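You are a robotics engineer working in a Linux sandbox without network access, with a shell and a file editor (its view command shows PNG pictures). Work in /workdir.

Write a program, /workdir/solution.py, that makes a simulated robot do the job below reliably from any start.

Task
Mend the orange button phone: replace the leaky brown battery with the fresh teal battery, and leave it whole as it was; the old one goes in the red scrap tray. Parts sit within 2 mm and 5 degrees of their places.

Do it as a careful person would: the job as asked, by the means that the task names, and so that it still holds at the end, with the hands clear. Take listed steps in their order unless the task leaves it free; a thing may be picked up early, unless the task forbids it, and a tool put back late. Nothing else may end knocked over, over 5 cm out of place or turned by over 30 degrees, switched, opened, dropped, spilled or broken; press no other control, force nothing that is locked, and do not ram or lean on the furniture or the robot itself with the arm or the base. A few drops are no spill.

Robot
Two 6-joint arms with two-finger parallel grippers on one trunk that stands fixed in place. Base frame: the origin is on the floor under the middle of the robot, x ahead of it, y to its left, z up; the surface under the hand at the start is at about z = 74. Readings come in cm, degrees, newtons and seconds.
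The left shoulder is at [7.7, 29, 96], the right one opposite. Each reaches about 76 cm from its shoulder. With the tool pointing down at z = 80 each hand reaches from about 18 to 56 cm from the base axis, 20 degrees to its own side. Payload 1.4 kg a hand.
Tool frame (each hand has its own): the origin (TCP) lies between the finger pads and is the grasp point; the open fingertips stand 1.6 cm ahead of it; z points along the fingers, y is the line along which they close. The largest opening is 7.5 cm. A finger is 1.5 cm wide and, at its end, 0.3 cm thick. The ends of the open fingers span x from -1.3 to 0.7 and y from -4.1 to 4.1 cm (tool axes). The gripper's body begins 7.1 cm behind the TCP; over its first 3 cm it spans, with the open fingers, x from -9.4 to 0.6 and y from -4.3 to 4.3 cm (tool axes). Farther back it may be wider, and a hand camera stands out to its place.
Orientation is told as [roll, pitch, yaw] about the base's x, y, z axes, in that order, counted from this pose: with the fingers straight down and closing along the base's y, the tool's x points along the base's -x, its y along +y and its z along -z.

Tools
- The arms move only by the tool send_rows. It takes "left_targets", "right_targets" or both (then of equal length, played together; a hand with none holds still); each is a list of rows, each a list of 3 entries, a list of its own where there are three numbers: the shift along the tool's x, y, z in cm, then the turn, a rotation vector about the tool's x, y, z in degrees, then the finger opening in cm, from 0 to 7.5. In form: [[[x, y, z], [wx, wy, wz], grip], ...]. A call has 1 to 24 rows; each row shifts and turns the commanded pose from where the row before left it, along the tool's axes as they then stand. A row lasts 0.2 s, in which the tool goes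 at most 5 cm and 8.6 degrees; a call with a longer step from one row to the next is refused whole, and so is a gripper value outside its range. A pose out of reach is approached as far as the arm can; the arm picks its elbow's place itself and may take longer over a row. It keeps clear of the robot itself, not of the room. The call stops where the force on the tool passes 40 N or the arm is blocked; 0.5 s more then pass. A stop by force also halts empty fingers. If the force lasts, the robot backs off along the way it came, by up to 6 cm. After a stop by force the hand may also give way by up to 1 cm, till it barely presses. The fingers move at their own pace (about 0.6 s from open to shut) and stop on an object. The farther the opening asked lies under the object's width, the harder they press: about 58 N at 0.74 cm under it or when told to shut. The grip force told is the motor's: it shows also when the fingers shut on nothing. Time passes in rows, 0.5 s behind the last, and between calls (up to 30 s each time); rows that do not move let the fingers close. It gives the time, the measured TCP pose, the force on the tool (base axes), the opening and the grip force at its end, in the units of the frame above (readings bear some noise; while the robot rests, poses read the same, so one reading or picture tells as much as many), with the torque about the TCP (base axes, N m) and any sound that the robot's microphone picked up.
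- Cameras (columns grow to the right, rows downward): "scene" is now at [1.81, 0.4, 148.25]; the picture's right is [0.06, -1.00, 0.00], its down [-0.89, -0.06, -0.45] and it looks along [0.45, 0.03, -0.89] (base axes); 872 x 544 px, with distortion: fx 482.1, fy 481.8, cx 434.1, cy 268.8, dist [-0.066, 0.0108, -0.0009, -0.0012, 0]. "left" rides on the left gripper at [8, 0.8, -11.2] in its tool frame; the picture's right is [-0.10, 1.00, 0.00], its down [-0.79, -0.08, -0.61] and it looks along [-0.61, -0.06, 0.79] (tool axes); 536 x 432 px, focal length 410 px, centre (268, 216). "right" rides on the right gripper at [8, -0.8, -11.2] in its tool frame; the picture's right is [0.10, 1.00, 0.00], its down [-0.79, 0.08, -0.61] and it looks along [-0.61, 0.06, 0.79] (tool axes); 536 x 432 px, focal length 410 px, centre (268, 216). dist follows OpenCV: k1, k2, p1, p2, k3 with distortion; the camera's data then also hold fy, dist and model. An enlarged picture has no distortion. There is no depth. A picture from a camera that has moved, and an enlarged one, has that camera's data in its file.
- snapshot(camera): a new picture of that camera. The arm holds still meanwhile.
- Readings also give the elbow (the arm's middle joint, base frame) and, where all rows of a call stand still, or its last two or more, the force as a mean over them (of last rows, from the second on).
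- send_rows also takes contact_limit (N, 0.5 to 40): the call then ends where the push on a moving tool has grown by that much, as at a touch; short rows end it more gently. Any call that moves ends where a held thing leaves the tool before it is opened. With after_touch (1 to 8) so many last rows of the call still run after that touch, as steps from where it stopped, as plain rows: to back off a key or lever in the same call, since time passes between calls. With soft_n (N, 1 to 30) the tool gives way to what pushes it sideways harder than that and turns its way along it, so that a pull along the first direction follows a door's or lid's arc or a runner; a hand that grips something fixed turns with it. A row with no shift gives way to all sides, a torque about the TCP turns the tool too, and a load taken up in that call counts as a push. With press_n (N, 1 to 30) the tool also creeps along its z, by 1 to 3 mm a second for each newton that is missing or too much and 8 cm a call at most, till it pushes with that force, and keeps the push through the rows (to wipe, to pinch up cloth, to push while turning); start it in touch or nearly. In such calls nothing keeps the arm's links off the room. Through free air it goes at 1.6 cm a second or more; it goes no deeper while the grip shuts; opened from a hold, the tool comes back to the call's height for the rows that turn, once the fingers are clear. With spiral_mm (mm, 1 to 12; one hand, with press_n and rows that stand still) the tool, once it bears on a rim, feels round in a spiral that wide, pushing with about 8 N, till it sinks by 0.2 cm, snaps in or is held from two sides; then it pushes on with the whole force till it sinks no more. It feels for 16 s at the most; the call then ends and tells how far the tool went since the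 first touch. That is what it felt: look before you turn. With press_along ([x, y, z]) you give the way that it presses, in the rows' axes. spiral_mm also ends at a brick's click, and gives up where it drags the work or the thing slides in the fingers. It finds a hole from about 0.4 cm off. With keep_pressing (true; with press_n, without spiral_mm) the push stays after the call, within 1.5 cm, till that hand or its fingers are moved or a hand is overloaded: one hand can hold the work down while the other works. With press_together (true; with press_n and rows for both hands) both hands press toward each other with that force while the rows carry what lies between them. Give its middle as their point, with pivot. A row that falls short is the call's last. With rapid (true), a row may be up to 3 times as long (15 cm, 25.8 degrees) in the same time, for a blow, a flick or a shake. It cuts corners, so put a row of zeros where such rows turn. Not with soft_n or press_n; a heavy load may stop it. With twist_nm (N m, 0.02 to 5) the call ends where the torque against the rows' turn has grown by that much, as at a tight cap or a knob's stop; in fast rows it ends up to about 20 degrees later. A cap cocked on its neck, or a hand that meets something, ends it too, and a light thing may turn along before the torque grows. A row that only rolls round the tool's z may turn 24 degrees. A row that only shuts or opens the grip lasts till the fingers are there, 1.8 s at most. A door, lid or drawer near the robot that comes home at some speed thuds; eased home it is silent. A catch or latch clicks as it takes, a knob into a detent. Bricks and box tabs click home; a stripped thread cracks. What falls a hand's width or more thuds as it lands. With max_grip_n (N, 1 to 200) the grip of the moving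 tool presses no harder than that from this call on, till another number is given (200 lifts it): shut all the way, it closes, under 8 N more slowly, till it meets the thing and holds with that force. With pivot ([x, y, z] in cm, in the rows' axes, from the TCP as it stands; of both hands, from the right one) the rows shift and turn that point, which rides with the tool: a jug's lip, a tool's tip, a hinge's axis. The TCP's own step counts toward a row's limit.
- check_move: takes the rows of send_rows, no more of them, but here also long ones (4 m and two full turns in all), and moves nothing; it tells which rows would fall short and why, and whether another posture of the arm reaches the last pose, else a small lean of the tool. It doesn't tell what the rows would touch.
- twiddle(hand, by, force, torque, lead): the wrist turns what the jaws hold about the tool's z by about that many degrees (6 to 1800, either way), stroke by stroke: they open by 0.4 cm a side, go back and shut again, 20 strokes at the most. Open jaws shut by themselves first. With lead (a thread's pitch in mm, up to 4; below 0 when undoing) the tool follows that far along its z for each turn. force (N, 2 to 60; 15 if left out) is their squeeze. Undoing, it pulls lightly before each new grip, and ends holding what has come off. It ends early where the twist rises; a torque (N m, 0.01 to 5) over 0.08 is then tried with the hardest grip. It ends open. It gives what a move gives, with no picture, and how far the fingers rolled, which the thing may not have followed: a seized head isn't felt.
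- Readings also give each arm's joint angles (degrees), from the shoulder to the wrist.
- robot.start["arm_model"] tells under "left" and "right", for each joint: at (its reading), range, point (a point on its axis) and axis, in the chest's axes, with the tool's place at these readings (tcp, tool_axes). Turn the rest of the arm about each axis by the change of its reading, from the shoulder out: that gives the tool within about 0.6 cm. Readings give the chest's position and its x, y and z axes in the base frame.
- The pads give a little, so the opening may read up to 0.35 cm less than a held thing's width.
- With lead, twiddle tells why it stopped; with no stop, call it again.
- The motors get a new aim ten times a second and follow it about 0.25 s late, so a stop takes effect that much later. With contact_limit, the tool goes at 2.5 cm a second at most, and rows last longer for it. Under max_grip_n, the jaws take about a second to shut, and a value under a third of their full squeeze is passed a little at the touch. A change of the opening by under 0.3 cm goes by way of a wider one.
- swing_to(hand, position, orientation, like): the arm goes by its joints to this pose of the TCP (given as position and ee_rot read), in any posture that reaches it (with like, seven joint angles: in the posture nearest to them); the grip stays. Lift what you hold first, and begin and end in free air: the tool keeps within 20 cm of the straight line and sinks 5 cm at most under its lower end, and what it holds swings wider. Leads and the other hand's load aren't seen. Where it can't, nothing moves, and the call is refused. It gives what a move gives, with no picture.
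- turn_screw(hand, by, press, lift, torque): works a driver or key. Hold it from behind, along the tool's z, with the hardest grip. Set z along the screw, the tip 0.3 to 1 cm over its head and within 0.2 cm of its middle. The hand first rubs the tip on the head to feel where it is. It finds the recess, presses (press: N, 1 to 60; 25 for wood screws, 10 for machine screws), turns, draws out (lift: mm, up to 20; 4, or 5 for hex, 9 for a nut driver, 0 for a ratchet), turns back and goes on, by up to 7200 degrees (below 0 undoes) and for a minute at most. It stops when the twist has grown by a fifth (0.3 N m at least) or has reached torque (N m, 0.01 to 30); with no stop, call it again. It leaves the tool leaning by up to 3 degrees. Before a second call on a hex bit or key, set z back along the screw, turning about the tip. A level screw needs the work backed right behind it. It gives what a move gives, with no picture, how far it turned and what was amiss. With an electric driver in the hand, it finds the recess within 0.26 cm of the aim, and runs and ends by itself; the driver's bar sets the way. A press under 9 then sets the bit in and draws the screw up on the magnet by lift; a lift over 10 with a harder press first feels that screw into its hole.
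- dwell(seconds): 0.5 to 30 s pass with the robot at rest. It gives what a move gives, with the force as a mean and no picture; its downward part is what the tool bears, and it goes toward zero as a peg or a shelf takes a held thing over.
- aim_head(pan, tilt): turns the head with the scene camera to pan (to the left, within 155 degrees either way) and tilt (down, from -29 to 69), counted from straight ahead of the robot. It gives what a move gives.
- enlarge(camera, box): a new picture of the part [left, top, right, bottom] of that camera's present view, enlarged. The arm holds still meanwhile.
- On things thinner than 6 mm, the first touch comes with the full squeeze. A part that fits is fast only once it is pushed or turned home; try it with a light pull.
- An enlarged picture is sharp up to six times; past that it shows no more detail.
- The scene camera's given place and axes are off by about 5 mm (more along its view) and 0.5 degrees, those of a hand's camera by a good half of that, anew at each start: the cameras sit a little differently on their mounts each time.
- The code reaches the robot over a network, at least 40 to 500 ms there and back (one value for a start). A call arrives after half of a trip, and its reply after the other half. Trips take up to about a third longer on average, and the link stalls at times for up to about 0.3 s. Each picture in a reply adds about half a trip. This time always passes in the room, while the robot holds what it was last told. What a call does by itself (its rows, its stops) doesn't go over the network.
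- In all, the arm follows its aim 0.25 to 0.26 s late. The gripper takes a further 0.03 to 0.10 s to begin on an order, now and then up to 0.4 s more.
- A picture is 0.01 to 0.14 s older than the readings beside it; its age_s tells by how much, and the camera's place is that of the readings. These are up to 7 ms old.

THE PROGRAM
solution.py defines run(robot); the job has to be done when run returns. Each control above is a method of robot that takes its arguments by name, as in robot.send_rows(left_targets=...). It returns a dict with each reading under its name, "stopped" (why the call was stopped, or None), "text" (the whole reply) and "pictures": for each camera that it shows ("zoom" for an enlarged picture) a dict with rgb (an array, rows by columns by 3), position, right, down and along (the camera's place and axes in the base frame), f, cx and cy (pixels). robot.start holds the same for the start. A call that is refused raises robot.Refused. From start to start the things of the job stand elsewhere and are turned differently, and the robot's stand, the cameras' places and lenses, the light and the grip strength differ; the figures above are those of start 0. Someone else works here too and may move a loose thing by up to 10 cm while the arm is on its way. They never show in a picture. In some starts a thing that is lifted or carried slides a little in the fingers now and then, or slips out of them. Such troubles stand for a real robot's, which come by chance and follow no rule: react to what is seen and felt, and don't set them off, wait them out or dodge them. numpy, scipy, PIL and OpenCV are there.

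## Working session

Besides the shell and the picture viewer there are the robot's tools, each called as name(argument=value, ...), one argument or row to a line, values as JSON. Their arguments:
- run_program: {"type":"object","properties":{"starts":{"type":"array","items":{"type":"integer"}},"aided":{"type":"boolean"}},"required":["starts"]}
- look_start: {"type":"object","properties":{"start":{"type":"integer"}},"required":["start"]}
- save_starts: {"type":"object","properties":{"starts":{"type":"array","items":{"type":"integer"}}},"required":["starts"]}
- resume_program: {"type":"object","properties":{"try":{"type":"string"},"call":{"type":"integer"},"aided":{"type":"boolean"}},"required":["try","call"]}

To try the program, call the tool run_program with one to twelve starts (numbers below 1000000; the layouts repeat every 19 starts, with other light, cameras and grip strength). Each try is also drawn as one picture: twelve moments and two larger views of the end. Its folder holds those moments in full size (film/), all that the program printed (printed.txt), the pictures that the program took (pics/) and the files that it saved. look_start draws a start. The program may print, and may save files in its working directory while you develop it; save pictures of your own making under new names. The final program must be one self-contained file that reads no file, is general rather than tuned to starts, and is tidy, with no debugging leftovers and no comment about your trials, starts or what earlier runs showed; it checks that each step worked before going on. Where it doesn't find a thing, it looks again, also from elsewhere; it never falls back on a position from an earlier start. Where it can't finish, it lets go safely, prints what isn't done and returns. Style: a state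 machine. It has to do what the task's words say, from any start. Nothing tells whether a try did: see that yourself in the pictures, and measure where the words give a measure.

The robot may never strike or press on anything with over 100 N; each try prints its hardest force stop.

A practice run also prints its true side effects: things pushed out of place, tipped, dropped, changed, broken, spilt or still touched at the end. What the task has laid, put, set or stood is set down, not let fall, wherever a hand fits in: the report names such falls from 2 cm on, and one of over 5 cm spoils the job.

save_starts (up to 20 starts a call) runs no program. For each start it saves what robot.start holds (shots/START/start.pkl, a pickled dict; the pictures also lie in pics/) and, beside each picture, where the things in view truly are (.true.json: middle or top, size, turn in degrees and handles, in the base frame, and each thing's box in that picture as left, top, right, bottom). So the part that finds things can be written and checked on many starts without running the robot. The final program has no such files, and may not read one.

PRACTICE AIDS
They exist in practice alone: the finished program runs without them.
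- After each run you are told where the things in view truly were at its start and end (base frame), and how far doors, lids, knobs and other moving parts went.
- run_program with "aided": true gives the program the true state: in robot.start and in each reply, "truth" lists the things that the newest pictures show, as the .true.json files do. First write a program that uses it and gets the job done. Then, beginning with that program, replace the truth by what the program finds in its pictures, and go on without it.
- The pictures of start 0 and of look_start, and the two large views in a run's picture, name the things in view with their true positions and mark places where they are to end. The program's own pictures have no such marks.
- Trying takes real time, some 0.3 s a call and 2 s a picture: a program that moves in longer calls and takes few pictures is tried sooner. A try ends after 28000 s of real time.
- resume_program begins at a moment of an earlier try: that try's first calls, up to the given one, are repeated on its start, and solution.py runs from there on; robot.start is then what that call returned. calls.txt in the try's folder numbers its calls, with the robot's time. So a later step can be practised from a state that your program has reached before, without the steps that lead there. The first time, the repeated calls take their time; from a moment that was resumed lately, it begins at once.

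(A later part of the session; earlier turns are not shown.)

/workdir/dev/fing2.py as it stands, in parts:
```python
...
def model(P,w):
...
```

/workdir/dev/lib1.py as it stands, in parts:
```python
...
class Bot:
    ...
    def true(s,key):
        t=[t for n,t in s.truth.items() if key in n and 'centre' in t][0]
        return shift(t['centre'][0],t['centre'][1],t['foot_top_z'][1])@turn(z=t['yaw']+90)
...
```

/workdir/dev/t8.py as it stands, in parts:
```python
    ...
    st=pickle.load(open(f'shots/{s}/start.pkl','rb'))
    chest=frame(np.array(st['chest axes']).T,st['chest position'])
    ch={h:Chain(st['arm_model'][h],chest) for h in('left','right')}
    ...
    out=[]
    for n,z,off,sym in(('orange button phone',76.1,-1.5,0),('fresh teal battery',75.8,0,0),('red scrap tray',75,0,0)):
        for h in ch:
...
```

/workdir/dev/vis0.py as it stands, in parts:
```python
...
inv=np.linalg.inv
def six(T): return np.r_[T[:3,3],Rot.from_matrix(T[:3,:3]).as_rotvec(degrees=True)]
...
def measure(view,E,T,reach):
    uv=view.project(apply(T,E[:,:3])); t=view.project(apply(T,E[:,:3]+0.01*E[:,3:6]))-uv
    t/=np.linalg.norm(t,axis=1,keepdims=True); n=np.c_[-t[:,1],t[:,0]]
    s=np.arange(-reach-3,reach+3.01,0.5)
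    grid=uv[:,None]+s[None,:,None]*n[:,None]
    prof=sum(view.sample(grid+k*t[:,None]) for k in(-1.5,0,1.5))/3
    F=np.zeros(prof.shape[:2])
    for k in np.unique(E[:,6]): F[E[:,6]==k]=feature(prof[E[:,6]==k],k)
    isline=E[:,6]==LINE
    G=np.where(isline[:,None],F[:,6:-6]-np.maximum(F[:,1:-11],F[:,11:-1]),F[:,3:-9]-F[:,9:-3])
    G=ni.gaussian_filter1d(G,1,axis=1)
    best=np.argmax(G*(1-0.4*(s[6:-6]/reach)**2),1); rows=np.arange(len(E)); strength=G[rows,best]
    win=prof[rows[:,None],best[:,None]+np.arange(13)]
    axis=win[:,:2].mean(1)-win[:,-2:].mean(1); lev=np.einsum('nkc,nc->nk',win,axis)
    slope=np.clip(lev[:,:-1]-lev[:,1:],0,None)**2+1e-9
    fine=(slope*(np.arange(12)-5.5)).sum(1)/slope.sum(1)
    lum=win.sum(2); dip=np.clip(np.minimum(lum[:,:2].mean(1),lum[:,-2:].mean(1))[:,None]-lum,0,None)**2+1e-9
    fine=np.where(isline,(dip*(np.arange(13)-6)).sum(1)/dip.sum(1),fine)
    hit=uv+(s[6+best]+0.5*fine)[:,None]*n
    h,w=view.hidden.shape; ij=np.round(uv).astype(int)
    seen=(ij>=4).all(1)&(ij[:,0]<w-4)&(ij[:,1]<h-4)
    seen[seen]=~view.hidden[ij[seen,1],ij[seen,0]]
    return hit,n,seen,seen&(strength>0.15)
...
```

View /workdir/v/m.png

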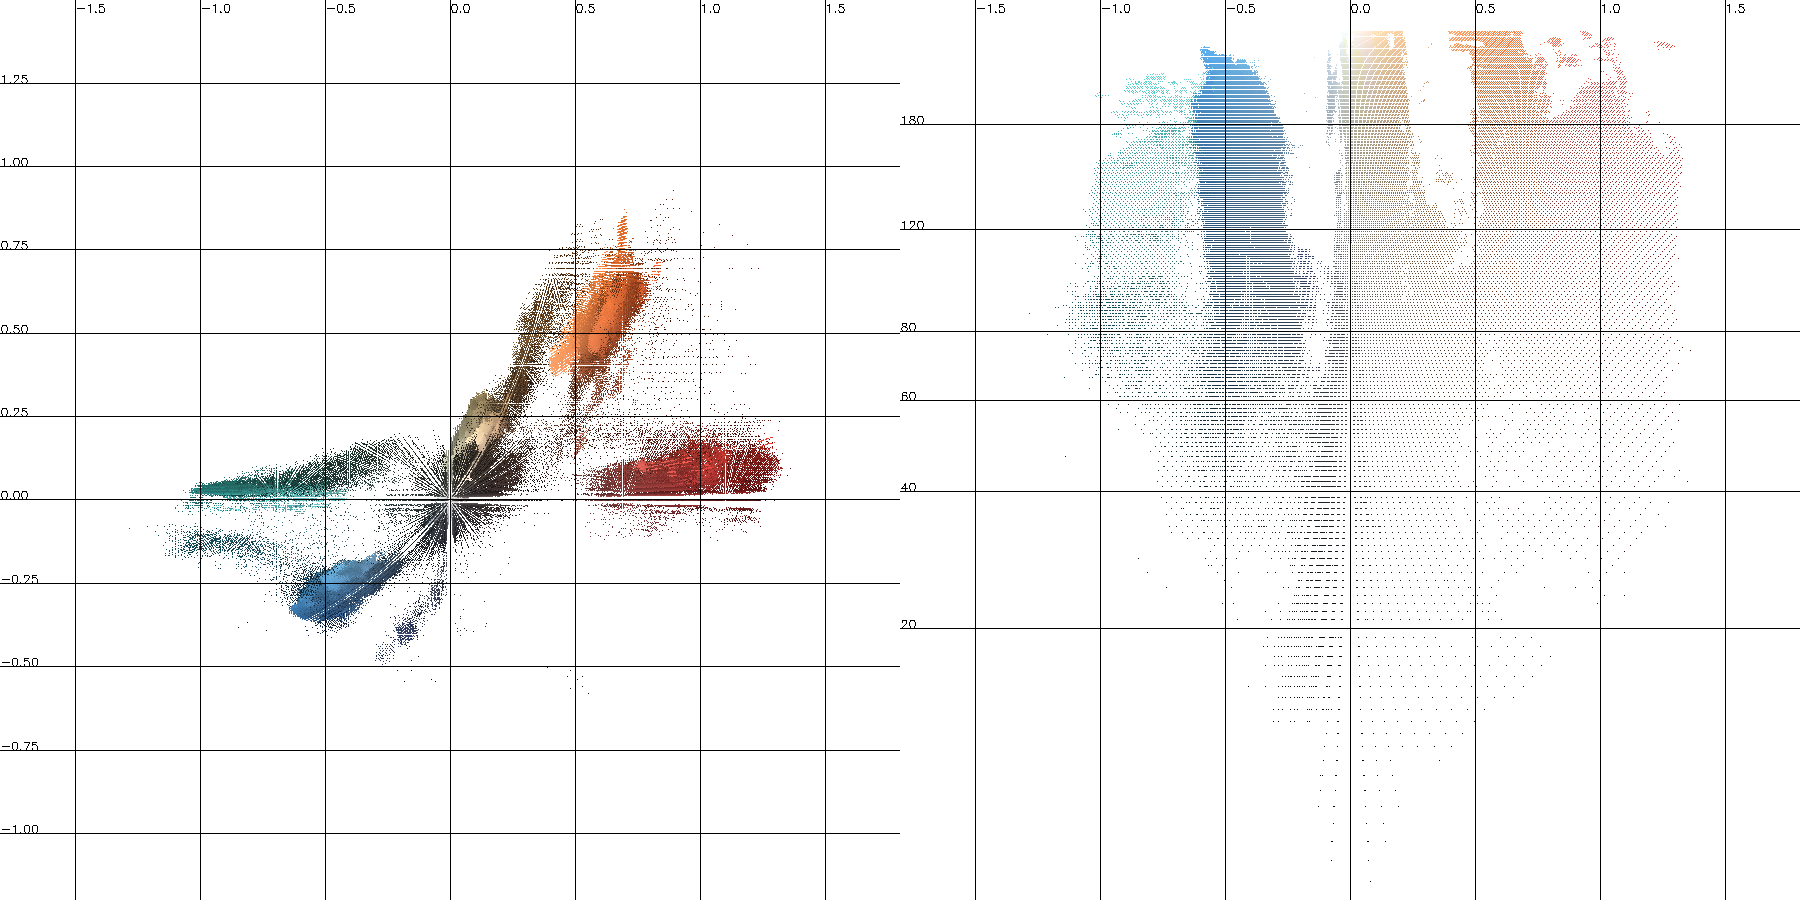

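```bash
mkdir -p /workdir/src; cd /workdir; cat > src/a_vision.py <<'EOF'
"""Mend the orange phone: cover off, old battery into the scrap tray, fresh battery in, cover on.

Units are cm, degrees and N; poses are 4 x 4 matrices. A thing's frame lies in the middle of its top face, with x
toward the phone's head and z up. The head camera finds things roughly. Each hand then measures them with its own
camera and moves relative to what it sees, so the errors of the arm's readings cancel.
"""
from collections import Counter, namedtuple
from itertools import permutations, product

import cv2
import numpy as np
from numpy.linalg import inv, norm
from scipy.ndimage import gaussian_filter1d
from scipy.spatial.transform import Rotation

TABLE = 74.0


class Trouble(Exception):
    """A step did not work out."""


# ---------------------------------------------------------------- poses

def frame(axes=np.eye(3), origin=(0, 0, 0)):
    pose = np.eye(4)
    pose[:3, :3], pose[:3, 3] = axes, origin
    return pose


def shift(x=0.0, y=0.0, z=0.0):
    return frame(origin=(x, y, z))


def turn(x=0.0, y=0.0, z=0.0):
    return frame(Rotation.from_rotvec([x, y, z], degrees=True).as_matrix())


def to_six(pose):
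    """The pose as a shift and a rotation vector."""
    return np.r_[pose[:3, 3], Rotation.from_matrix(pose[:3, :3]).as_rotvec(degrees=True)]


def from_six(six):
    return shift(*six[:3]) @ turn(*six[3:])


def place(pose, points):
    return np.asarray(points) @ pose[:3, :3].T + pose[:3, 3]


def heading(pose):
    return np.degrees(np.arctan2(pose[1, 0], pose[0, 0]))


def apart(one, other):
    """The level distance between two poses."""
    return norm(one[:2, 3] - other[:2, 3])


# ---------------------------------------------------------------- pictures

class View:
    """A picture with its camera's pose and a mask of what the robot itself hides."""

    def __init__(self, picture, pose=None):
        axes = np.array([picture["right"], picture["down"], picture["along"]]).T
        self.pose = frame(Rotation.from_matrix(axes).as_matrix(), picture["position"]) if pose is None else pose
        self.rgb = picture["rgb"].astype(np.float32)
        self.focal = picture["f"]
        self.centre = np.array([picture["cx"], picture["cy"]]) - 0.5
        self.radial = picture["dist"][:2] if "dist" in picture else (0, 0)
        self.hidden = np.zeros(self.rgb.shape[:2], np.uint8)

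    def project(self, points):
        local = place(inv(self.pose), points)
        ray = local[..., :2] / np.maximum(local[..., 2:], 0.5)
        r2 = np.minimum((ray ** 2).sum(-1, keepdims=True), 2)
        return self.centre + self.focal * ray * (1 + self.radial[0] * r2 + self.radial[1] * r2 ** 2)

    def sample(self, pixels):
        return cv2.remap(self.rgb, pixels.astype(np.float32), None, cv2.INTER_LINEAR, borderMode=cv2.BORDER_REPLICATE)

    def shows(self, pixels):
        height, width = self.hidden.shape
        column, row = np.moveaxis(np.round(pixels).astype(int), -1, 0)
        inside = (column >= 4) & (row >= 4) & (column < width - 4) & (row < height - 4)
        return inside & (self.hidden[row.clip(0, height - 1), column.clip(0, width - 1)] == 0)

    def hide(self, points):
        """Mask the convex hull of these points."""
        hull = cv2.convexHull(np.round(self.project(points)).astype(np.int32))
        cv2.fillConvexPoly(self.hidden, hull, 1)
        cv2.polylines(self.hidden, [hull], True, 1, 5)

    def from_above(self, plane, half_x, half_y, cell):
        """A grid on this plane: its points, the colour masks there and where it is in sight."""
        x, y = np.meshgrid(np.arange(-half_x, half_x, cell), np.arange(-half_y, half_y, cell), indexing="ij")
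        points = place(plane, np.stack([x, y, 0 * x], -1))
        pixels = self.project(points)
        return points, colours(self.sample(pixels)), self.shows(pixels)

    def share(self, colour, plane, half_x, half_y):
        """The share of this colour in the visible part of a rectangle."""
        _, masks, seen = self.from_above(plane, half_x, half_y, 0.1)
        return masks[colour][seen].sum() / max(seen.sum(), 30)


def colours(rgb):
    level = np.log(rgb + 12)
    warm, yellow, bright = level[..., 0] - level[..., 1], level[..., 1] - level[..., 2], rgb.max(-1)
    orange = (warm > 0.3 + 0.25 * yellow) & (yellow > 0.3)
    return {
        "orange": orange,
        "red": (warm > 0.5) & (yellow < 0.28),
        "teal": (warm < -0.22) & (yellow > -0.1),
        "brown": ~orange & (warm > 0.15) & (yellow > 0.32) & (bright < 160),
        "dark": (abs(warm) < 0.3) & (abs(yellow) < 0.2) & (bright < 90),
        "table": (abs(warm - 0.11) < 0.2) & (abs(yellow - 0.2) < 0.2) & (bright > 60),
    }


# ---------------------------------------------------------------- edge models

# What sets the left side of an edge off from its right side. LINE is a thin dark line.
WARM, DARK, BRIGHT, TEAL, LINE = range(5)


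def contrast(rgb, kind):
    red, green, blue = np.moveaxis(np.log(rgb + 12), -1, 0)
    if kind == WARM:
        return red - blue
    if kind == TEAL:
        return 2 * (green - blue) + 0.7 * (green - red)
    return (2 if kind == BRIGHT else -2) * np.log(rgb.sum(-1) + 36)


def line(start, end, kind, step=0.15, trim=0.1):
    """Edge samples, one a row: point, direction, kind."""
    start, length = np.array(start, float), norm(np.subtract(end, start))
    along = (end - start) / length
    spots = np.linspace(trim, length - trim, max(2, int(length / step)))[:, None]
    return np.c_[start + spots * along, np.tile([*along, kind], (len(spots), 1))]


def arc(x, y, z, radius, first, last, kind, step=0.12):
    count = int(np.radians(last - first) * radius / step)
    angle = np.radians(first + (last - first) * (np.arange(count) + 0.5) / count)
    cos, sin, one = np.cos(angle), np.sin(angle), np.ones(count)
    return np.c_[x + radius * cos, y + radius * sin, z * one, -sin, cos, 0 * one, kind * one]


def label(x0, x1, y0, y1, z, kind):
    corners = [(x0, y0, z), (x1, y0, z), (x1, y1, z), (x0, y1, z)]
    return np.vstack([line(corners[i - 1], corners[i], kind, 0.1, 0.06) for i in range(4)])


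def outline(x0, x1, half, r0, r1, kind, z=0.0):
    """A rectangle whose corners at x0 and x1 are rounded by r0 and r1."""
    edges = [line((x0 + r0, -half, z), (x1 - r1, -half, z), kind), line((x1, r1 - half, z), (x1, half - r1, z), kind),
             line((x1 - r1, half, z), (x0 + r0, half, z), kind), line((x0, half - r0, z), (x0, r0 - half, z), kind)]
    corners = ((x1 - r1, r1 - half, r1, -90), (x1 - r1, half - r1, r1, 0),
               (x0 + r0, half - r0, r0, 90), (x0 + r0, r0 - half, r0, 180))
    return np.vstack(edges + [arc(x, y, z, r, first, first + 90, kind, 0.08) for x, y, r, first in corners if r])


def facing(edges, eye):
    """How squarely the wall under each edge faces the eye."""
    sight = eye - edges[:, :3]
    return (edges[:, 4] * sight[:, 0] - edges[:, 3] * sight[:, 1]) / norm(sight, axis=1)


def silhouette(edges, eye, depth):
    """The outline of a slab with this top: walls that face the eye show their lower edge."""
    edges = edges.copy()
    edges[facing(edges, eye) > 0, 2] -= depth
    return edges


LENS = arc(4.32, 0, 0, 0.65, 0, 360, DARK)
SEAM = line((2.0, -2.3, 0), (2.0, 2.3, 0), LINE)


def closed_phone_edges(eye):
    return np.vstack([silhouette(outline(-5.6, 5.6, 2.4, 0.7, 0.7, WARM), eye, 0.77), SEAM, LENS])


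def open_phone_edges(eye):
    head = outline(2.03, 5.6, 2.4, 0, 0.7, WARM)
    head = head[(head[:, 4] > -0.999) | (facing(head, eye) < 0)]
    upper, lower = (outline(-5.58, 5.6, 2.3, 0.7, 0.7, DARK, z) for z in (-0.72, -1.42))
    body = np.vstack([upper[facing(upper, eye) < -0.03], lower[facing(lower, eye) > 0.2]])
    return np.vstack([silhouette(head, eye, 0.77), LENS, label(1.4, 1.8, -1.5, -0.3, -0.17, WARM), body[body[:, 0] < 1]])


def cover_edges(eye):
    return silhouette(outline(-3.8, 3.8, 2.4, 0.7, 0, WARM), eye, 0.77)


def battery_edges(eye, wrapper, barcode):
    edges = outline(-2.65, 2.27, 1.7, 0, 0, wrapper)
    terminal_end = edges[:, 4] > 0.999
    return np.vstack([silhouette(edges[~terminal_end], eye, 0.53), edges[terminal_end & (edges[:, 1] > -0.2)],
                      label(2.28, 2.65, -1.51, -0.3, 0, WARM), label(-2.185, -1.444, -1.377, 0.33, 0, barcode)])


def finger_edges(opening):
    corners = np.array([[0.5, 0, 1.5], [0.5, 0.281, 1.61], [0.53, 0.748, -1.18], [0.57, 2.337, -5.1],
                        [-0.77, -0.024, 1.4], [-3.865, 0.128, -2.1]]) + [0, opening / 2, 0]
    stretches = ((1, 0, 0.05, 0.08), (2, 1, 0.13, 0.25), (3, 2, 0.2, 0.3), (4, 5, 0.3, 0.3))
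    mirrored = corners * [1, -1, 1]
    return np.vstack([line(corners[a], corners[b], DARK, step, trim) for a, b, step, trim in stretches]
                     + [line(mirrored[b], mirrored[a], DARK, step, trim) for a, b, step, trim in stretches])


# top: usual height over the table; patches: stretches of the top face as (colour, from x, to x).
Thing = namedtuple("Thing", "name size top patches edges")
CLOSED = Thing("closed phone", (11.2, 4.8, 1.5), 2.1, (("orange", -5.6, 5.6),), closed_phone_edges)
OPEN = Thing("open phone", (11.2, 4.8, 1.5), 2.1, (("orange", 2.0, 5.6), ("dark", -5.6, -4.2)), open_phone_edges)
COVER = Thing("cover", (7.6, 4.8, 0.77), 1.0, (("orange", -3.8, 3.8),), cover_edges)
OLD = Thing("old battery", (5.3, 3.4, 0.55), 1.0, (("brown", -2.6, 2.6),), lambda eye: battery_edges(eye, WARM, BRIGHT))
FRESH = Thing("fresh battery", (5.3, 3.4, 0.55), 1.5, (("teal", -2.6, 2.6),), lambda eye: battery_edges(eye, TEAL, WARM))
TRAY = Thing("scrap tray", (15.0, 12.0, 3.0), 1.5, (("red", -7.5, 7.5),), None)

# Where the parts belong, in the phone's frame.
BAY = shift(-1.44, 0, -0.23)
BACK = shift(-1.8, 0, 0)


def corners_of(thing, pose):
    length, width, height = thing.size
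    return place(pose, list(product((-length / 2, length / 2), (-width / 2, width / 2), (0, -height))))


# ---------------------------------------------------------------- finding things

Sighting = namedtuple("Sighting", "pose quality")
NEAR, WIDE = (8, 5, 3, 2), (40, 30, 20, 12, 6, 3, 2)
UNSURE = (2, 2, 1, 4, 4, 6)


def trace(view, edges, pose, reach):
    """Seek each edge sample across its edge, within reach pixels.

    Gives the pixels found, the normals, which samples are in sight and which of them have met an edge.
    """
    pixels = view.project(place(pose, edges[:, :3]))
    along = view.project(place(pose, edges[:, :3] + 0.01 * edges[:, 3:6])) - pixels
    along /= norm(along, axis=1, keepdims=True) + 1e-12
    normals = np.c_[-along[:, 1], along[:, 0]]
    offsets = np.arange(-reach - 3, reach + 3.01, 0.5)
    grid = pixels[:, None] + offsets[None, :, None] * normals[:, None]
    profile = sum(view.sample(grid + side * along[:, None]) for side in (-1.5, 0, 1.5)) / 3
    value = np.zeros(profile.shape[:2])
    for kind in np.unique(edges[:, 6]):
        value[edges[:, 6] == kind] = contrast(profile[edges[:, 6] == kind], kind)
    is_line = edges[:, 6] == LINE
    ridge, step = value[:, 6:-6] - np.maximum(value[:, 1:-11], value[:, 11:-1]), value[:, 3:-9] - value[:, 9:-3]
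    response = gaussian_filter1d(np.where(is_line[:, None], ridge, step), 1, axis=1) * view.shows(grid[:, 6:-6])
    best = np.argmax(response * (1 - 0.4 * (offsets[6:-6] / reach) ** 2), 1)
    index = np.arange(len(edges))

    window = profile[index[:, None], best[:, None] + np.arange(13)]
    ramp = np.einsum("nkc,nc->nk", window, window[:, :2].mean(1) - window[:, -2:].mean(1))
    slope = np.clip(ramp[:, :-1] - ramp[:, 1:], 0, None) ** 2 + 1e-9
    light = window.sum(2)
    dip = np.clip(np.minimum(light[:, :2].mean(1), light[:, -2:].mean(1))[:, None] - light, 0, None) ** 2 + 1e-9
    fine = np.where(is_line, dip @ (np.arange(13) - 6) / dip.sum(1), slope @ (np.arange(12) - 5.5) / slope.sum(1))
    seen = view.shows(pixels)
    found = pixels + (offsets[6 + best] + 0.5 * fine)[:, None] * normals
    return found, normals, seen, seen & (response[index, best] > 0.15)


def fit(view, model, guess, reaches, doubt):
    """Fit an edge model to the view. doubt is how far the guess may be off along and about its own axes."""
    pose, stiffness = guess, 4 / np.array(doubt, float) ** 2
    for reach in reaches:
        edges = model(place(inv(pose), view.pose[:3, 3]))
        found, normals, seen, met = trace(view, edges, pose, reach)

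        def misses(trial):
            return ((view.project(place(trial, edges[:, :3])) - found) * normals).sum(1)

        for round_ in range(4):
            miss = misses(pose)
            slopes = np.stack([(misses(pose @ nudge) - miss) / 1e-3 for nudge in NUDGES], 1)
            weights = met / (1 + (miss / max(0.5, 0.5 * reach * 0.6 ** round_)) ** 2)
            normal = slopes.T @ (weights[:, None] * slopes) + np.diag(stiffness)
            pull = slopes.T @ (weights * miss) + stiffness * to_six(inv(guess) @ pose)
            pose = pose @ from_six(-np.linalg.solve(normal, pull))
    return Sighting(pose, (met & (abs(misses(pose)) < 1)).sum() / max(seen.sum(), 60))


NUDGES = [from_six(1e-3 * axis) for axis in np.eye(6)]


def best_of(sightings):
    return max(sightings, key=lambda sighting: sighting.quality, default=Sighting(None, 0.0))


def spot(view, thing, centre, half_x, half_y, cell=0.25):
    """Match the thing's colour patches in a top view. Gives up to three level poses, the likeliest first."""
    points, masks, seen = view.from_above(shift(*centre, TABLE + thing.top), half_x, half_y, cell)
    votes = {colour: np.where(seen, 2.0 * masks[colour] - 1, 0).astype(np.float32) for colour, _, _ in thing.patches}
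    radius = int((norm(thing.size[:2]) / 2 + 1.5) / cell)
    x, y = np.mgrid[-radius:radius + 1, -radius:radius + 1] * cell
    angles = np.arange(-90, 90 if len(thing.patches) == 1 else 270, 5)
    scores = np.zeros((len(angles), *seen.shape), np.float32)
    for score, angle in zip(scores, np.radians(angles)):
        along, across = x * np.cos(angle) + y * np.sin(angle), y * np.cos(angle) - x * np.sin(angle)
        for colour, x0, x1 in thing.patches:
            outside = np.maximum(np.maximum(x0 - along, along - x1), abs(across) - thing.size[1] / 2)
            inner, ring = outside < 0, (outside > 0.1) & (outside < 1.1)
            kernel = (inner / inner.sum() - ring / ring.sum()) / (2 * len(thing.patches))
            score += cv2.filter2D(votes[colour], -1, kernel.astype(np.float32), borderType=cv2.BORDER_CONSTANT)
    sightings = []
    for _ in range(3):
        k, i, j = np.unravel_index(scores.argmax(), scores.shape)
        if scores[k, i, j] < 0.45:
            break
        sightings.append(Sighting(shift(*points[i, j]) @ turn(z=angles[k]), float(scores[k, i, j])))
        scores[:, norm(points - points[i, j], axis=2) < thing.size[1]] = 0
    return sightings


def recognise(view, thing, rough):
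    """Fit the thing's edges at a rough pose, either way round."""
    return best_of(fit(view, thing.edges, rough @ turn(z=way), reaches, UNSURE)
                   for way in (0, 180) for reaches in (WIDE, WIDE[2:]))
EOF
cat > dev/t10.py <<'EOF'
import json,pickle,time
exec(open('src/a_vision.py').read()); np.set_printoptions(precision=2,suppress=True,linewidth=170)
for s in range(19):
    T={t['name']:t for t in json.load(open(f'shots/{s}/pics/000_scene.true.json'))['things']}
    st=pickle.load(open(f'shots/{s}/start.pkl','rb')); v=View(st['pictures']['scene']); t0=time.time(); out=[]
    for th,n in((CLOSED,'orange button phone'),(FRESH,'fresh teal battery'),(TRAY,'red scrap tray'),(OPEN,None),(OLD,None)):
        c=spot(v,th,(44,0),26,42)
        ref=np.array([*T[n]['centre'][:2],T[n]['yaw']+90]) if n else np.zeros(3)
        out.append(th.name[:5]+' '+' '.join('%.2f(%.1f,%.1f,%.0f)'%(q,*(np.r_[p[:2,3],heading(p)]-ref)) for p,q in c))
    cal=[]
    for h in('left','right'):
        pose=frame(Rotation.from_euler('xyz',st[h+'_ee_rot'],degrees=True).as_matrix(),st[h+'_position'])@frame(np.diag([-1.,1,-1]))
        w=View(st['pictures'][h]); w.pose=inv(pose)@w.pose
        cal.append(round(fit(w,lambda e:finger_edges(st[h+'_width']),np.eye(4),WIDE[1:],[.3]*6).quality,2))
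    print(s,T['red scrap tray']['foot_top_z'][0],*cal,' | '.join(out),round(time.time()-t0,1))
EOF
python3 dev/t10.py
```

```text
0 74.0 0.98 1.0 close 0.87(0.4,-0.8,-1) 0.68(29.4,-3.8,9) | fresh 0.87(0.5,-1.2,2) | scrap 0.74(0.9,-0.9,0) | open   | old b  18.1
1 74.0 1.0 1.0 close 0.88(-0.1,-0.5,2) 0.74(28.4,-6.3,32) | fresh 0.90(0.2,-0.6,0) | scrap 0.73(0.3,-0.4,1) | open   | old b  7.7
2 74.0 0.98 1.0 close 0.88(-0.8,0.8,-2) | fresh 0.61(-0.6,0.6,-7) | scrap  | open  0.56(46.0,-6.5,105) 0.55(39.0,3.5,-85) | old b 0.74(20.2,-31.2,-90) 0.66(20.5,-38.8,-90) 0.64(20.0,23.5,-90) 6.0
3 74.0 0.91 1.0 close 0.91(-0.4,0.2,0) 0.75(22.6,-11.6,-25) 0.58(22.4,10.7,-35) | fresh 0.91(-0.0,0.1,2) | scrap 0.61(-1.7,1.1,91) | open  0.46(54.2,-25.0,40) | old b  6.0
4 74.0 0.96 1.0 close 0.79(-0.1,1.1,1) 0.64(29.1,4.6,16) | fresh 0.79(0.6,1.1,-2) | scrap 0.50(-0.8,2.6,82) | open  0.55(60.8,1.2,-30) 0.54(37.2,-0.2,-105) | old b  6.3
5 74.0 0.95 1.0 close 0.93(0.2,0.2,1) 0.55(-21.3,22.9,-109) 0.46(-21.3,28.9,-109) | fresh 0.69(0.5,1.2,-31) | scrap  | open  0.55(41.5,-9.8,110) | old b 0.75(21.0,10.0,-90) 0.68(21.0,-2.2,-90) 0.63(21.2,-24.2,-90) 6.8
6 74.0 0.94 1.0 close 0.87(-1.1,0.6,1) | fresh 0.89(-0.8,0.6,1) | scrap 0.66(-0.5,0.7,2) | open  0.49(41.8,-6.5,-70) | old b  6.5
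7 74.0 0.98 1.0 close 0.90(0.8,0.2,0) | fresh 0.89(1.0,0.2,-2) | scrap  | open   | old b 0.75(21.8,-39.5,-90) 0.74(21.5,10.0,-90) 0.74(21.8,-32.0,-90) 6.0
8 74.0 1.0 0.99 close 0.84(-0.2,0.6,-2) 0.77(31.8,-11.1,28) 0.46(36.5,-12.1,28) | fresh 0.86(-0.3,0.4,0) | scrap 0.82(0.6,0.7,0) | open   | old b  5.0
9 74.0 0.96 1.0 close 0.88(0.0,0.4,0) 0.61(27.0,6.0,-30) | fresh 0.91(0.4,0.6,0) | scrap 0.81(0.9,1.0,1) | open   | old b  5.9
10 74.0 0.98 1.0 close 0.87(0.1,1.1,1) | fresh 0.88(0.5,1.0,0) | scrap 0.55(-0.1,2.0,13) | open  0.53(42.8,-14.0,-90) | old b 0.80(21.5,-38.2,-90) 0.78(21.5,16.0,-90) 0.77(21.5,3.5,-90) 6.5
11 74.0 0.98 0.95 close 0.89(0.0,0.9,-1) 0.80(20.8,-11.6,14) 0.59(23.5,9.4,-11) | fresh 0.87(0.4,0.7,-0) | scrap  | open  0.55(40.5,-3.0,-110) | old b  5.2
12 74.0 0.99 0.98 close 0.92(0.5,0.7,0) 0.62(22.5,-18.6,-40) 0.60(24.8,3.2,-50) | fresh 0.91(0.7,0.3,-2) | scrap 0.57(0.7,0.6,2) | open  0.52(52.0,-30.2,45) 0.49(36.8,-3.5,-105) | old b  5.7
13 74.0 0.93 0.94 close 0.90(-0.5,-0.2,1) | fresh  | scrap 0.73(1.3,-0.4,-93) | open  0.52(64.2,3.0,-145) 0.48(39.8,6.0,90) 0.46(57.0,1.5,-5) | old b  5.5
14 74.0 0.99 0.99 close 0.87(0.0,0.2,-1) 0.78(25.2,-0.6,-41) 0.73(24.5,-21.6,-21) | fresh 0.88(0.1,0.2,3) | scrap 0.84(0.6,0.4,-1) | open  0.47(35.8,-12.8,-135) | old b  5.0
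15 74.0 1.0 1.0 close 0.90(-0.2,-0.1,-1) 0.68(22.0,-7.1,-11) | fresh 0.88(0.1,-0.3,-2) | scrap 0.83(0.2,0.4,2) | open  0.53(44.5,-10.0,105) | old b  5.3
16 74.0 0.98 0.99 close 0.87(1.1,-1.6,1) | fresh 0.91(1.1,-2.1,-3) | scrap  | open   | old b  4.9
17 74.0 0.93 1.0 close 0.84(-0.0,0.2,-2) 0.63(27.7,8.2,-2) 0.53(31.0,-13.1,18) | fresh 0.86(0.4,0.2,-3) | scrap 0.88(0.9,-0.1,-3) | open   | old b  4.8
18 74.0 0.98 0.99 close 0.91(-0.6,-0.8,2) 0.80(21.4,-3.3,-3) 0.48(26.1,-4.3,-3) | fresh 0.89(-0.4,-0.7,-3) | scrap 0.89(-0.3,-0.7,2) | open   | old b  4.6
```

```bash
cd /workdir; python3 - <<'EOF'
s=open('src/a_vision.py').read()
old=s[s.index("def battery_edges"):s.index("def finger_edges")]
new='''def battery_edges(eye, wrapper, barcode):
    """Walls that face the eye are left out: their lower edge is lost in shadow or in the bay."""
    edges = outline(-2.65, 2.27, 1.7, 0, 0, wrapper)
    edges = edges[np.where(edges[:, 4] > 0.999, edges[:, 1] > -0.2, facing(edges, eye) < 0.03)]
    return np.vstack([edges, label(2.28, 2.65, -1.51, -0.3, 0, WARM), label(-2.185, -1.444, -1.377, 0.33, 0, barcode)])


'''
s=s.replace(old,new)
s=s.replace("NEAR, WIDE = (8, 5, 3, 2), (40, 30, 20, 12, 6, 3, 2)\nUNSURE = (2, 2, 1, 4, 4, 6)",
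"NEAR, MID, WIDE = (6, 3, 2), (14, 10, 6, 3, 2), (30, 20, 12, 6, 3, 2)\nUNSURE, TRACKED, HELD = (2, 2, 1, 4, 4, 6), (0.5, 0.5, 0.2, 0.8, 0.8, 2), (0.2, 0.1, 0.15, 0.7, 1.5, 0.7)\nFAIR, GOOD = 0.65, 0.85")
s=s.replace("for reaches in (WIDE, WIDE[2:]))","for reaches in (WIDE, MID))")
open('src/a_vision.py','w').write(s)
EOF
cat > src/b_robot.py <<'EOF'


# ---------------------------------------------------------------- the robot

DOWN = frame(np.diag([-1.0, 1.0, -1.0]))
HOVER = 5.0

# Tool axes. Balls are x, y, z, radius; a finger's y counts outward from its pad.
FINGER_BALLS = np.array([[0, 0.2, 1.1, 0.55], [-0.4, 0.3, 0, 0.9], [-0.5, 0.7, -1.8, 1.1], [-2.2, 0.5, -1.6, 0.9],
                         [-0.7, 1.1, -3.8, 1.3], [-3.8, 0.9, -3.4, 1.1], [-0.8, 1.2, -6, 1.5], [-3.4, 1.2, -6, 1.5],
                         [-5.8, 1.2, -5.6, 1.5], [-7.6, 1.2, -6.8, 1.5]])
BODY_BALLS = np.array([[x, y, -8.6, 2.0] for x in (-1, -4.4, -7.8) for y in (-2.9, 0, 2.9)]
                      + [[-4.4, 0, z, 3.5] for z in (-11, -14, -17)]
                      + [[2, 0, -11, 1.3], [5, 0, -12.5, 1.5], [8.7, 0, -12, 2.8]])
FINGER_HULLS = np.array([[[0.55, 0, 1.7], [0.55, 0.35, 1.7], [-0.6, -0.05, 1.7], [0.55, 0.85, -1.1], [0.55, 0, -1.1], [-3.1, 0, -1.1]],
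                         [[0.55, 0.85, -1.1], [0.55, 0, -1.1], [-3.1, 0, -1.1], [0.6, 2.5, -5.2], [0.6, 2.5, -7], [-8, 0, -6.5]]])
BODY_HULL = np.array(list(product((-9.4, 0.7), (-6, 6), (-5.9, -8))))
# The plate that the arms stand on: its front edge, and its lower and upper face.
STAND_FRONT, STAND_LOW, STAND_HIGH = 16.0, 87.0, 92.0


def astride(depth, pitch=0.0):
    """The tool's pose in a part's frame, with the fingertips this deep beside it and the wrist pitched back."""
    return shift(z=-depth) @ turn(y=-pitch) @ DOWN @ shift(-0.1 - min(pitch / 30, 0.45), 0, -1.6)


def gap(balls, others):
    return (norm(balls[:, None, :3] - others[None, :, :3], axis=2) - balls[:, None, 3] - others[None, :, 3]).min()


class Arm:
    """The arm's kinematics and bulk."""

    def __init__(self, model, chest):
        self.moving = [i for i, axis in enumerate(model["axis"]) if np.any(axis)]
        self.start, self.limits, axes, points = (np.array(model[key])[self.moving] for key in ("at", "range", "axis", "point"))
        self.axes = axes @ chest[:3, :3].T / norm(axes, axis=1, keepdims=True)
        self.points = place(chest, points)
        self.tool = chest @ frame(Rotation.from_matrix(np.transpose(model["tool_axes"])).as_matrix(), model["tcp"])

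    def forward(self, joints):
        """The tool's pose, and the joints' places and axes."""
        link, points, axes = np.eye(4), [], []
        turns = Rotation.from_rotvec(self.axes * (joints - self.start)[:, None], degrees=True).as_matrix()
        for rotation, point, axis in zip(turns, self.points, self.axes):
            link = link @ frame(rotation, point - rotation @ point)
            points.append(place(link, point))
            axes.append(link[:3, :3] @ axis)
        return link @ self.tool, np.array(points), np.array(axes)

    def solve(self, goal):
        """Joint angles for this pose, clear of their limits and of a stretched elbow, or None."""
        joints, (low, high) = self.start, self.limits.T
        for _ in range(25):
            pose, points, axes = self.forward(joints)
            error = np.r_[goal[:3, 3] - pose[:3, 3], to_six(goal @ inv(pose))[3:]]
            if abs(error).max() < 0.01:
                return joints if min(*(joints - low), *(high - joints)) > 6 and joints[2] > 32 else None
            slopes = np.c_[np.radians(np.cross(axes, pose[:3, 3] - points)), axes].T
            step = np.linalg.solve(slopes.T @ slopes + 1e-4 * np.eye(6), slopes.T @ error)
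            joints = np.clip(joints + step * min(1, 25 / abs(step).max()), low, high)
        return None

    def balls(self, joints, opening):
        """Balls that enclose the hand and the forearm."""
        pose, points, _ = self.forward(joints)
        finger = FINGER_BALLS + [0, opening / 2, 0, 0]
        hand = np.vstack([finger, finger * [1, -1, 1, 1], BODY_BALLS])
        hand[:, :3] = place(pose, hand[:, :3])
        elbow, wrist, base = points[2], points[3], place(pose, [-4.4, 0, -16.6])
        motor = base + 6 * (points[4] - base) / norm(points[4] - base)
        forearm = [[*(wrist + share * (elbow - wrist)), 4.2] for share in np.linspace(0.2, 1, 5)]
        return np.vstack([hand, [*motor, 3.9], [*(motor + wrist) / 2, 4], [*wrist, 4.8], forearm])

    def bulk_at(self, goal, opening):
        """The balls at this pose, or None where it is out of reach or too near the robot's stand."""
        joints = self.solve(goal)
        if joints is None:
            return None
        balls = self.balls(joints, opening)
        x, _, z, radius = balls.T
        to_stand = np.hypot(np.maximum(x - STAND_FRONT, 0), z - z.clip(STAND_LOW, STAND_HIGH)) - radius
        return balls if to_stand.min() > 1 else None

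    def reaches(self, goal):
        return all(self.bulk_at(shift(z=height) @ goal, 5) is not None for height in (0, HOVER))


class Link:
    """Calls the robot and keeps its newest readings."""

    def __init__(self, robot):
        self.robot, self.readings = robot, robot.start

    def act(self, control, **arguments):
        try:
            self.readings = getattr(self.robot, control)(**arguments)
        except self.robot.Refused as refusal:
            raise Trouble(f"the robot refused a move: {refusal}") from refusal
        return self.readings

    def picture(self, camera, box=None):
        if box is None:
            return self.robot.snapshot(camera=camera)["pictures"][camera]
        return self.robot.enlarge(camera=camera, box=[float(edge) for edge in box])["pictures"]["zoom"]


class Hand:
    """One arm with its gripper and camera. part is what it holds, and hold that part's pose in the tool's frame."""

    def __init__(self, link, name):
        self.link, self.name, self.side = link, name, 1 if name == "left" else -1
        start = link.readings
        self.arm = Arm(start["arm_model"][name], frame(np.transpose(start["chest axes"]), start["chest position"]))
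        self.rest = shift(27, 31 * self.side, TABLE + 22) @ DOWN
        self.asked_opening, self.part, self.hold, self.mount, self.other = 7.5, None, np.eye(4), None, None
        self.sounds = ""

    @property
    def pose(self):
        readings = self.link.readings
        axes = Rotation.from_euler("xyz", readings[f"{self.name}_ee_rot"], degrees=True).as_matrix()
        return frame(axes, readings[f"{self.name}_position"]) @ DOWN

    @property
    def opening(self):
        return self.link.readings[f"{self.name}_width"]

    @property
    def balls(self):
        return self.arm.balls(np.array(self.link.readings[f"{self.name}_joint angles"])[self.arm.moving], self.opening)

    # Moving

    def send(self, steps, **options):
        """Play steps of (shift, turn). Tells whether they were cut short by the touch that was asked for."""
        rows = [[list(map(float, step[:3])), list(map(float, step[3:])), self.asked_opening] for step in steps]
        reply = self.link.act("send_rows", **{f"{self.name}_targets": rows}, **options)
        self.sounds += " ".join(text for text in reply["text"].splitlines() if text.startswith("heard"))
        if self.part and self.opening < self.part.size[1] - 0.8:
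            lost, self.part = self.part, None
            raise Trouble(f"the {lost.name} left the fingers")
        if reply["stopped"] and "contact_limit" not in options:
            raise Trouble(f"the {self.name} arm was stopped: {reply['stopped']}")
        return bool(reply["stopped"])

    def move(self, goal, pace=2.5, **options):
        """One straight move by the difference between the read pose and the goal."""
        way = to_six(inv(self.pose) @ goal)
        count = int(max(norm(way[:3]) / pace, norm(way[3:]) / 7)) + 1
        steps = [np.r_[turn(*way[3:] * i / count)[:3, :3].T @ way[:3], way[3:]] / count for i in range(count)]
        return any(self.send(steps[i:i + 24], **options) for i in range(0, count, 24))

    def go(self, goal, pace=2.5, within=1.0):
        """Move till the soft arm has arrived."""
        for _ in range(4):
            self.move(goal, pace)
            error = to_six(inv(self.pose) @ goal)
            if norm(error[:3]) < within and norm(error[3:]) < 4:
                return
        raise Trouble(f"the {self.name} arm did not get to its goal")

    def rise(self, height, pace=1.0):
        self.go(shift(z=height) @ self.pose, pace, within=0.7)

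    def jaws(self, opening, rows=2, **options):
        self.asked_opening = float(opening)
        self.send(np.zeros((rows, 6)), **options)

    def press(self, force, down, **options):
        """Push along this direction of the base frame."""
        self.send(np.zeros((12, 6)), press_n=force, press_along=(self.pose[:3, :3].T @ down).tolist(), **options)

    def park(self):
        if norm(self.pose[:3, 3] - self.rest[:3, 3]) > 3:
            if self.pose[2, 3] < TABLE + 7:
                self.rise(TABLE + 8.5 - self.pose[2, 3])
            self.go(self.rest, 3.5, within=2)

    # Seeing

    def calibrate(self):
        """Find where the camera sits on the gripper from its own open fingers."""
        for opening in (7.5, 5.0, 6.0):
            self.jaws(opening)
            view = View(self.link.picture(self.name))
            view.pose = inv(self.pose) @ view.pose
            fingers = fit(view, lambda eye: finger_edges(self.opening), np.eye(4), WIDE, [0.3] * 6)
            if fingers.quality > GOOD:
                self.mount = inv(fingers.pose) @ view.pose
                return
        raise Trouble(f"the {self.name} camera does not show its fingers clearly")

    def look(self):
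        """A view with the robot and the held part masked. It also notes how the part now sits in the fingers."""
        pose = self.pose
        view = View(self.link.picture(self.name), pose @ self.mount)
        view.hide(place(pose, BODY_HULL))
        for hull, side in product(FINGER_HULLS, (1, -1)):
            view.hide(place(pose, (hull + [0, self.opening / 2, 0]) * [1, side, 1]))
        view.hide_balls(self.other.balls)
        if self.part:
            held = follow(view, self.part, pose @ self.hold, HELD)
            if held.quality > FAIR:
                self.hold = inv(pose) @ held.pose
            view.hide(corners_of(self.part, pose @ self.hold))
        return view

    def seek(self, thing, guess, view=None):
        """Find a thing around where it was last seen."""
        view = view or self.look()
        near = follow(view, thing, guess, UNSURE)
        found = best_of([near] + [recognise(view, thing, rough.pose) for rough in spot(view, thing, guess[:2, 3], 14, 14)])
        if found.quality < FAIR:
            raise Trouble(f"the {self.name} hand does not see the {thing.name}")
        return found.pose

    def track(self, thing, last):
        view = self.look()
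        found = follow(view, thing, last, TRACKED)
        return found.pose if found.quality > FAIR else self.seek(thing, last, view)

    # Moving by sight

    def hover(self, thing, guess, spot_on_it):
        """Go over a thing, also if it has been moved meanwhile. Gives its pose as this hand sees it."""
        for _ in range(3):
            goal = shift(z=HOVER) @ guess @ spot_on_it
            if self.arm.solve(goal) is None and apart(goal, self.pose) > 3:
                break
            self.go(goal, within=1.5)
            seen = self.seek(thing, guess)
            if apart(seen, guess) < 3:
                return seen
            guess = seen
        raise Trouble(f"the {thing.name} is no longer where the {self.name} hand can work on it")

    def align(self, thing, pose, spot_on_it, tolerance):
        """Bring the tool to a pose in the thing's frame, within a tolerance along each of that frame's axes."""
        for _ in range(10):
            self.move(pose @ spot_on_it, 0.7)
            pose = self.track(thing, pose)
            error = offset(inv(pose) @ self.pose, spot_on_it)
            if np.all(abs(error[:3]) < tolerance) and norm(error[3:]) < 2:
                return pose
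        if np.all(abs(error[:3]) < 2 * np.array(tolerance)):
            return pose
        raise Trouble(f"the {self.name} hand does not settle at the {thing.name}")

    def straddle(self, thing, guess, grip, width):
        """Bring the open fingers down on both sides of a part."""
        self.asked_opening = width + 2.5
        pose = self.hover(thing, guess, grip)
        self.asked_opening = width + 1.0
        pose = self.align(thing, pose, shift(z=1.1) @ grip, (0.35, 0.2, 0.3))
        return self.align(thing, pose, grip, (0.35, 0.25, 0.08))

    def clasp(self, part, pose, force):
        self.jaws(0, 6, max_grip_n=force)
        if abs(self.opening - part.size[1]) > 0.4:
            raise Trouble(f"the fingers closed to {self.opening:.1f} cm, not on the {part.name}")
        self.part, self.hold = part, inv(self.pose) @ pose
        self.look()

    def release(self):
        self.part = None
        self.jaws(min(self.opening + 0.8, 7.5), 3)

    def carry(self, goal, clear_height):
        """Take the held part to above the goal, no higher than it takes to pass over the things on the bench."""
        for over in (self.pose @ self.hold, goal):
            height = TABLE + clear_height + self.part.size[2] - over[2, 3]
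            self.go(shift(z=height) @ over @ inv(self.hold), 0.6 if over is not goal else 1.5, within=0.7)

    def set_down(self):
        """Lower the held part till it rests, let go and draw back."""
        for _ in range(4):
            before = self.pose[2, 3]
            self.move(shift(z=-4) @ self.pose, 0.4, contact_limit=5)
            if before - self.pose[2, 3] < 0.4:
                break
        pose = self.pose @ self.hold
        self.release()
        self.rise(HOVER)
        return pose


class Head:
    """The scene camera."""

    BENCH = ((44, 0), 26, 42)

    def __init__(self, link, hands):
        self.link, self.hands = link, hands

    def aim(self, pan, tilt):
        self.link.act("aim_head", pan=pan, tilt=tilt)

    def look(self, box=None):
        view = View(self.link.picture("scene", box))
        for hand in self.hands:
            view.hide_balls(hand.balls)
        return view

    def find(self, thing, view):
        """The thing's level pose or None. Colour suggests places; the edges in a close view must bear them out."""
        for rough in spot(view, thing, *self.BENCH):
            if thing.edges is None:
                return rough.pose if rough.quality > 0.6 else None
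            size = np.array(view.hidden.shape[::-1])
            corner = np.clip(view.project(rough.pose[:3, 3]) - size / 12, 0, size * 5 / 6)
            seen = recognise(self.look([*corner, *(corner + size / 6)]), thing, rough.pose)
            if seen.quality > FAIR and seen.pose[2, 2] > 0.9 and abs(seen.pose[2, 3] - rough.pose[2, 3]) < 3.5:
                return shift(*rough.pose[:3, 3]) @ turn(z=heading(seen.pose))
        return None

    def free_places(self, near):
        """Points of bare table with room for a part and the fingers, the nearest first."""
        cell = 0.5
        points, masks, seen = self.look().from_above(shift(*self.BENCH[0], TABLE), *self.BENCH[1:], cell)
        taken = cv2.medianBlur(np.uint8(~(masks["table"] & seen)), 3)
        room = cv2.distanceTransform(np.pad(1 - taken, 1), cv2.DIST_L2, 5)[1:-1, 1:-1] * cell
        free = points[::3, ::3][room[::3, ::3] > 6.5]
        return free[np.argsort(norm(free[:, :2] - near[:2, 3], axis=1))]
EOF
python3 - <<'EOF'
s=open('/workdir/src/a_vision.py').read()
s=s.replace('''    def from_above(''','''    def hide_balls(self, balls):
        """Mask balls given as rows of x, y, z and radius."""
        depths = place(inv(self.pose), balls[:, :3])[:, 2]
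        for pixel, depth, radius in zip(self.project(balls[:, :3]), depths, balls[:, 3]):
            if depth > radius:
                cv2.circle(self.hidden, np.round(pixel).astype(int).tolist(), int(self.focal * radius / depth), 1, -1)

    def from_above(''')
s=s.replace('''def apart(''','''def offset(pose, goal):
    """How far a pose is shifted and turned from its goal, in the axes that both are given in."""
    return np.r_[pose[:3, 3] - goal[:3, 3], to_six(pose @ inv(goal))[3:]]


def apart(''')
s=s.replace('''def spot(''','''def follow(view, thing, last, doubt):
    """Fit the thing near its last pose, seeking farther only if needed."""
    sightings = []
    for reaches in (MID, NEAR, WIDE):
        sightings.append(fit(view, thing.edges, last, reaches, doubt))
        if sightings[-1].quality > 0.93:
            break
    return best_of(sightings)


def spot(''')
open('/workdir/src/a_vision.py','w').write(s)
EOF
cat > dev/t11.py <<'EOF'
import pickle,time
exec(open('src/a_vision.py').read()+open('src/b_robot.py').read()); np.set_printoptions(precision=2,suppress=True,linewidth=170)
exec(open('dev/ov.py').read())
def mk(rec):
    pic,pose,mount,w,tr=rec; view=View(pic,pose@mount); view.hide(place(pose, BODY_HULL))
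    for hull, side in product(FINGER_HULLS, (1, -1)): view.hide(place(pose, (hull + [0, w / 2, 0]) * [1, side, 1]))
    return view
pics=pickle.load(open('runs/013_start0/pics.pkl','rb')); ims=[]
for i,th in((7,OLD),(8,OLD),(12,OLD),(13,FRESH),(22,FRESH),(30,FRESH),(45,FRESH),(47,FRESH)):
    v=mk(pics[i]); t=time.time()
    c=spot(v,th,pics[i][1][:2,3],14,14); t1=time.time(); r=best_of([recognise(v,th,x.pose) for x in c]); P=best_of([recognise(v,OPEN,x.pose) for x in spot(v,OPEN,pics[i][1][:2,3],14,14)])
    print(i,[round(x.quality,2) for x in c],r.quality,P.quality,r.pose is not None and P.pose is not None and offset(inv(P.pose)@r.pose,BAY),round(t1-t,2))
    ims.append(draw(v,[(th.edges,r.pose),(OPEN.edges,P.pose)]))
cv2.imwrite('v/m.jpg',np.vstack([np.hstack(ims[i:i+4]) for i in(0,4)]))
EOF
cat > dev/ov.py <<'EOF'
def draw(view,items,k=1):
    im=view.rgb[:,:,::-1].copy(); im[view.hidden>0]=im[view.hidden>0]*.7+[50,0,50]
    im=cv2.resize(im.astype('u1'),None,fx=k,fy=k,interpolation=cv2.INTER_CUBIC)
    for model,pose in items:
        if pose is None: continue
        E=model(place(inv(pose),view.pose[:3,3])); found,n,seen,met=trace(view,E,pose,2); uv=view.project(place(pose,E[:,:3]))
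        good=met&(abs(((uv-found)*n).sum(1))<1)
        for p,g,s in zip(uv,good,seen):
            if s and abs(p).max()<3000: cv2.circle(im,np.round((p+.5)*k-.5).astype(int).tolist(),1,(0,255,0) if g else (0,0,255),-1)
    return im
EOF
python3 dev/t11.py
```

```text
7 [0.7] 0.7597402597402597 0.7938931297709924 [-1.6   0.16  1.72  0.49 -0.76  0.01] 0.36
8 [0.63] 0.6193181818181818 1.0 [  -0.02    0.04   -0.02    2.13    3.54 -179.94] 0.19
12 [0.51] 0.9285714285714286 1.0 [-0.02  0.05 -0.02 -0.3  -0.29  0.06] 0.15
13 [0.78] 0.9805194805194806 0.3853211009174312 [   3.97    6.28    0.61   -6.26    4.7  -179.58] 0.15
22 [0.69] 0.9935064935064936 0.0 False 0.14
30 [0.64] 0.9912280701754386 0.9532163742690059 [-0.02 -0.09  0.81  0.29  0.12  0.05] 0.15
45 [0.6] 0.9824561403508771 1.0 [ 0.04  0.1   0.06  0.4   0.01 -0.1 ] 0.14
47 [0.74] 0.9805194805194806 1.0 [-0.   -0.02 -0.03  0.31 -0.1   0.22] 0.16
```

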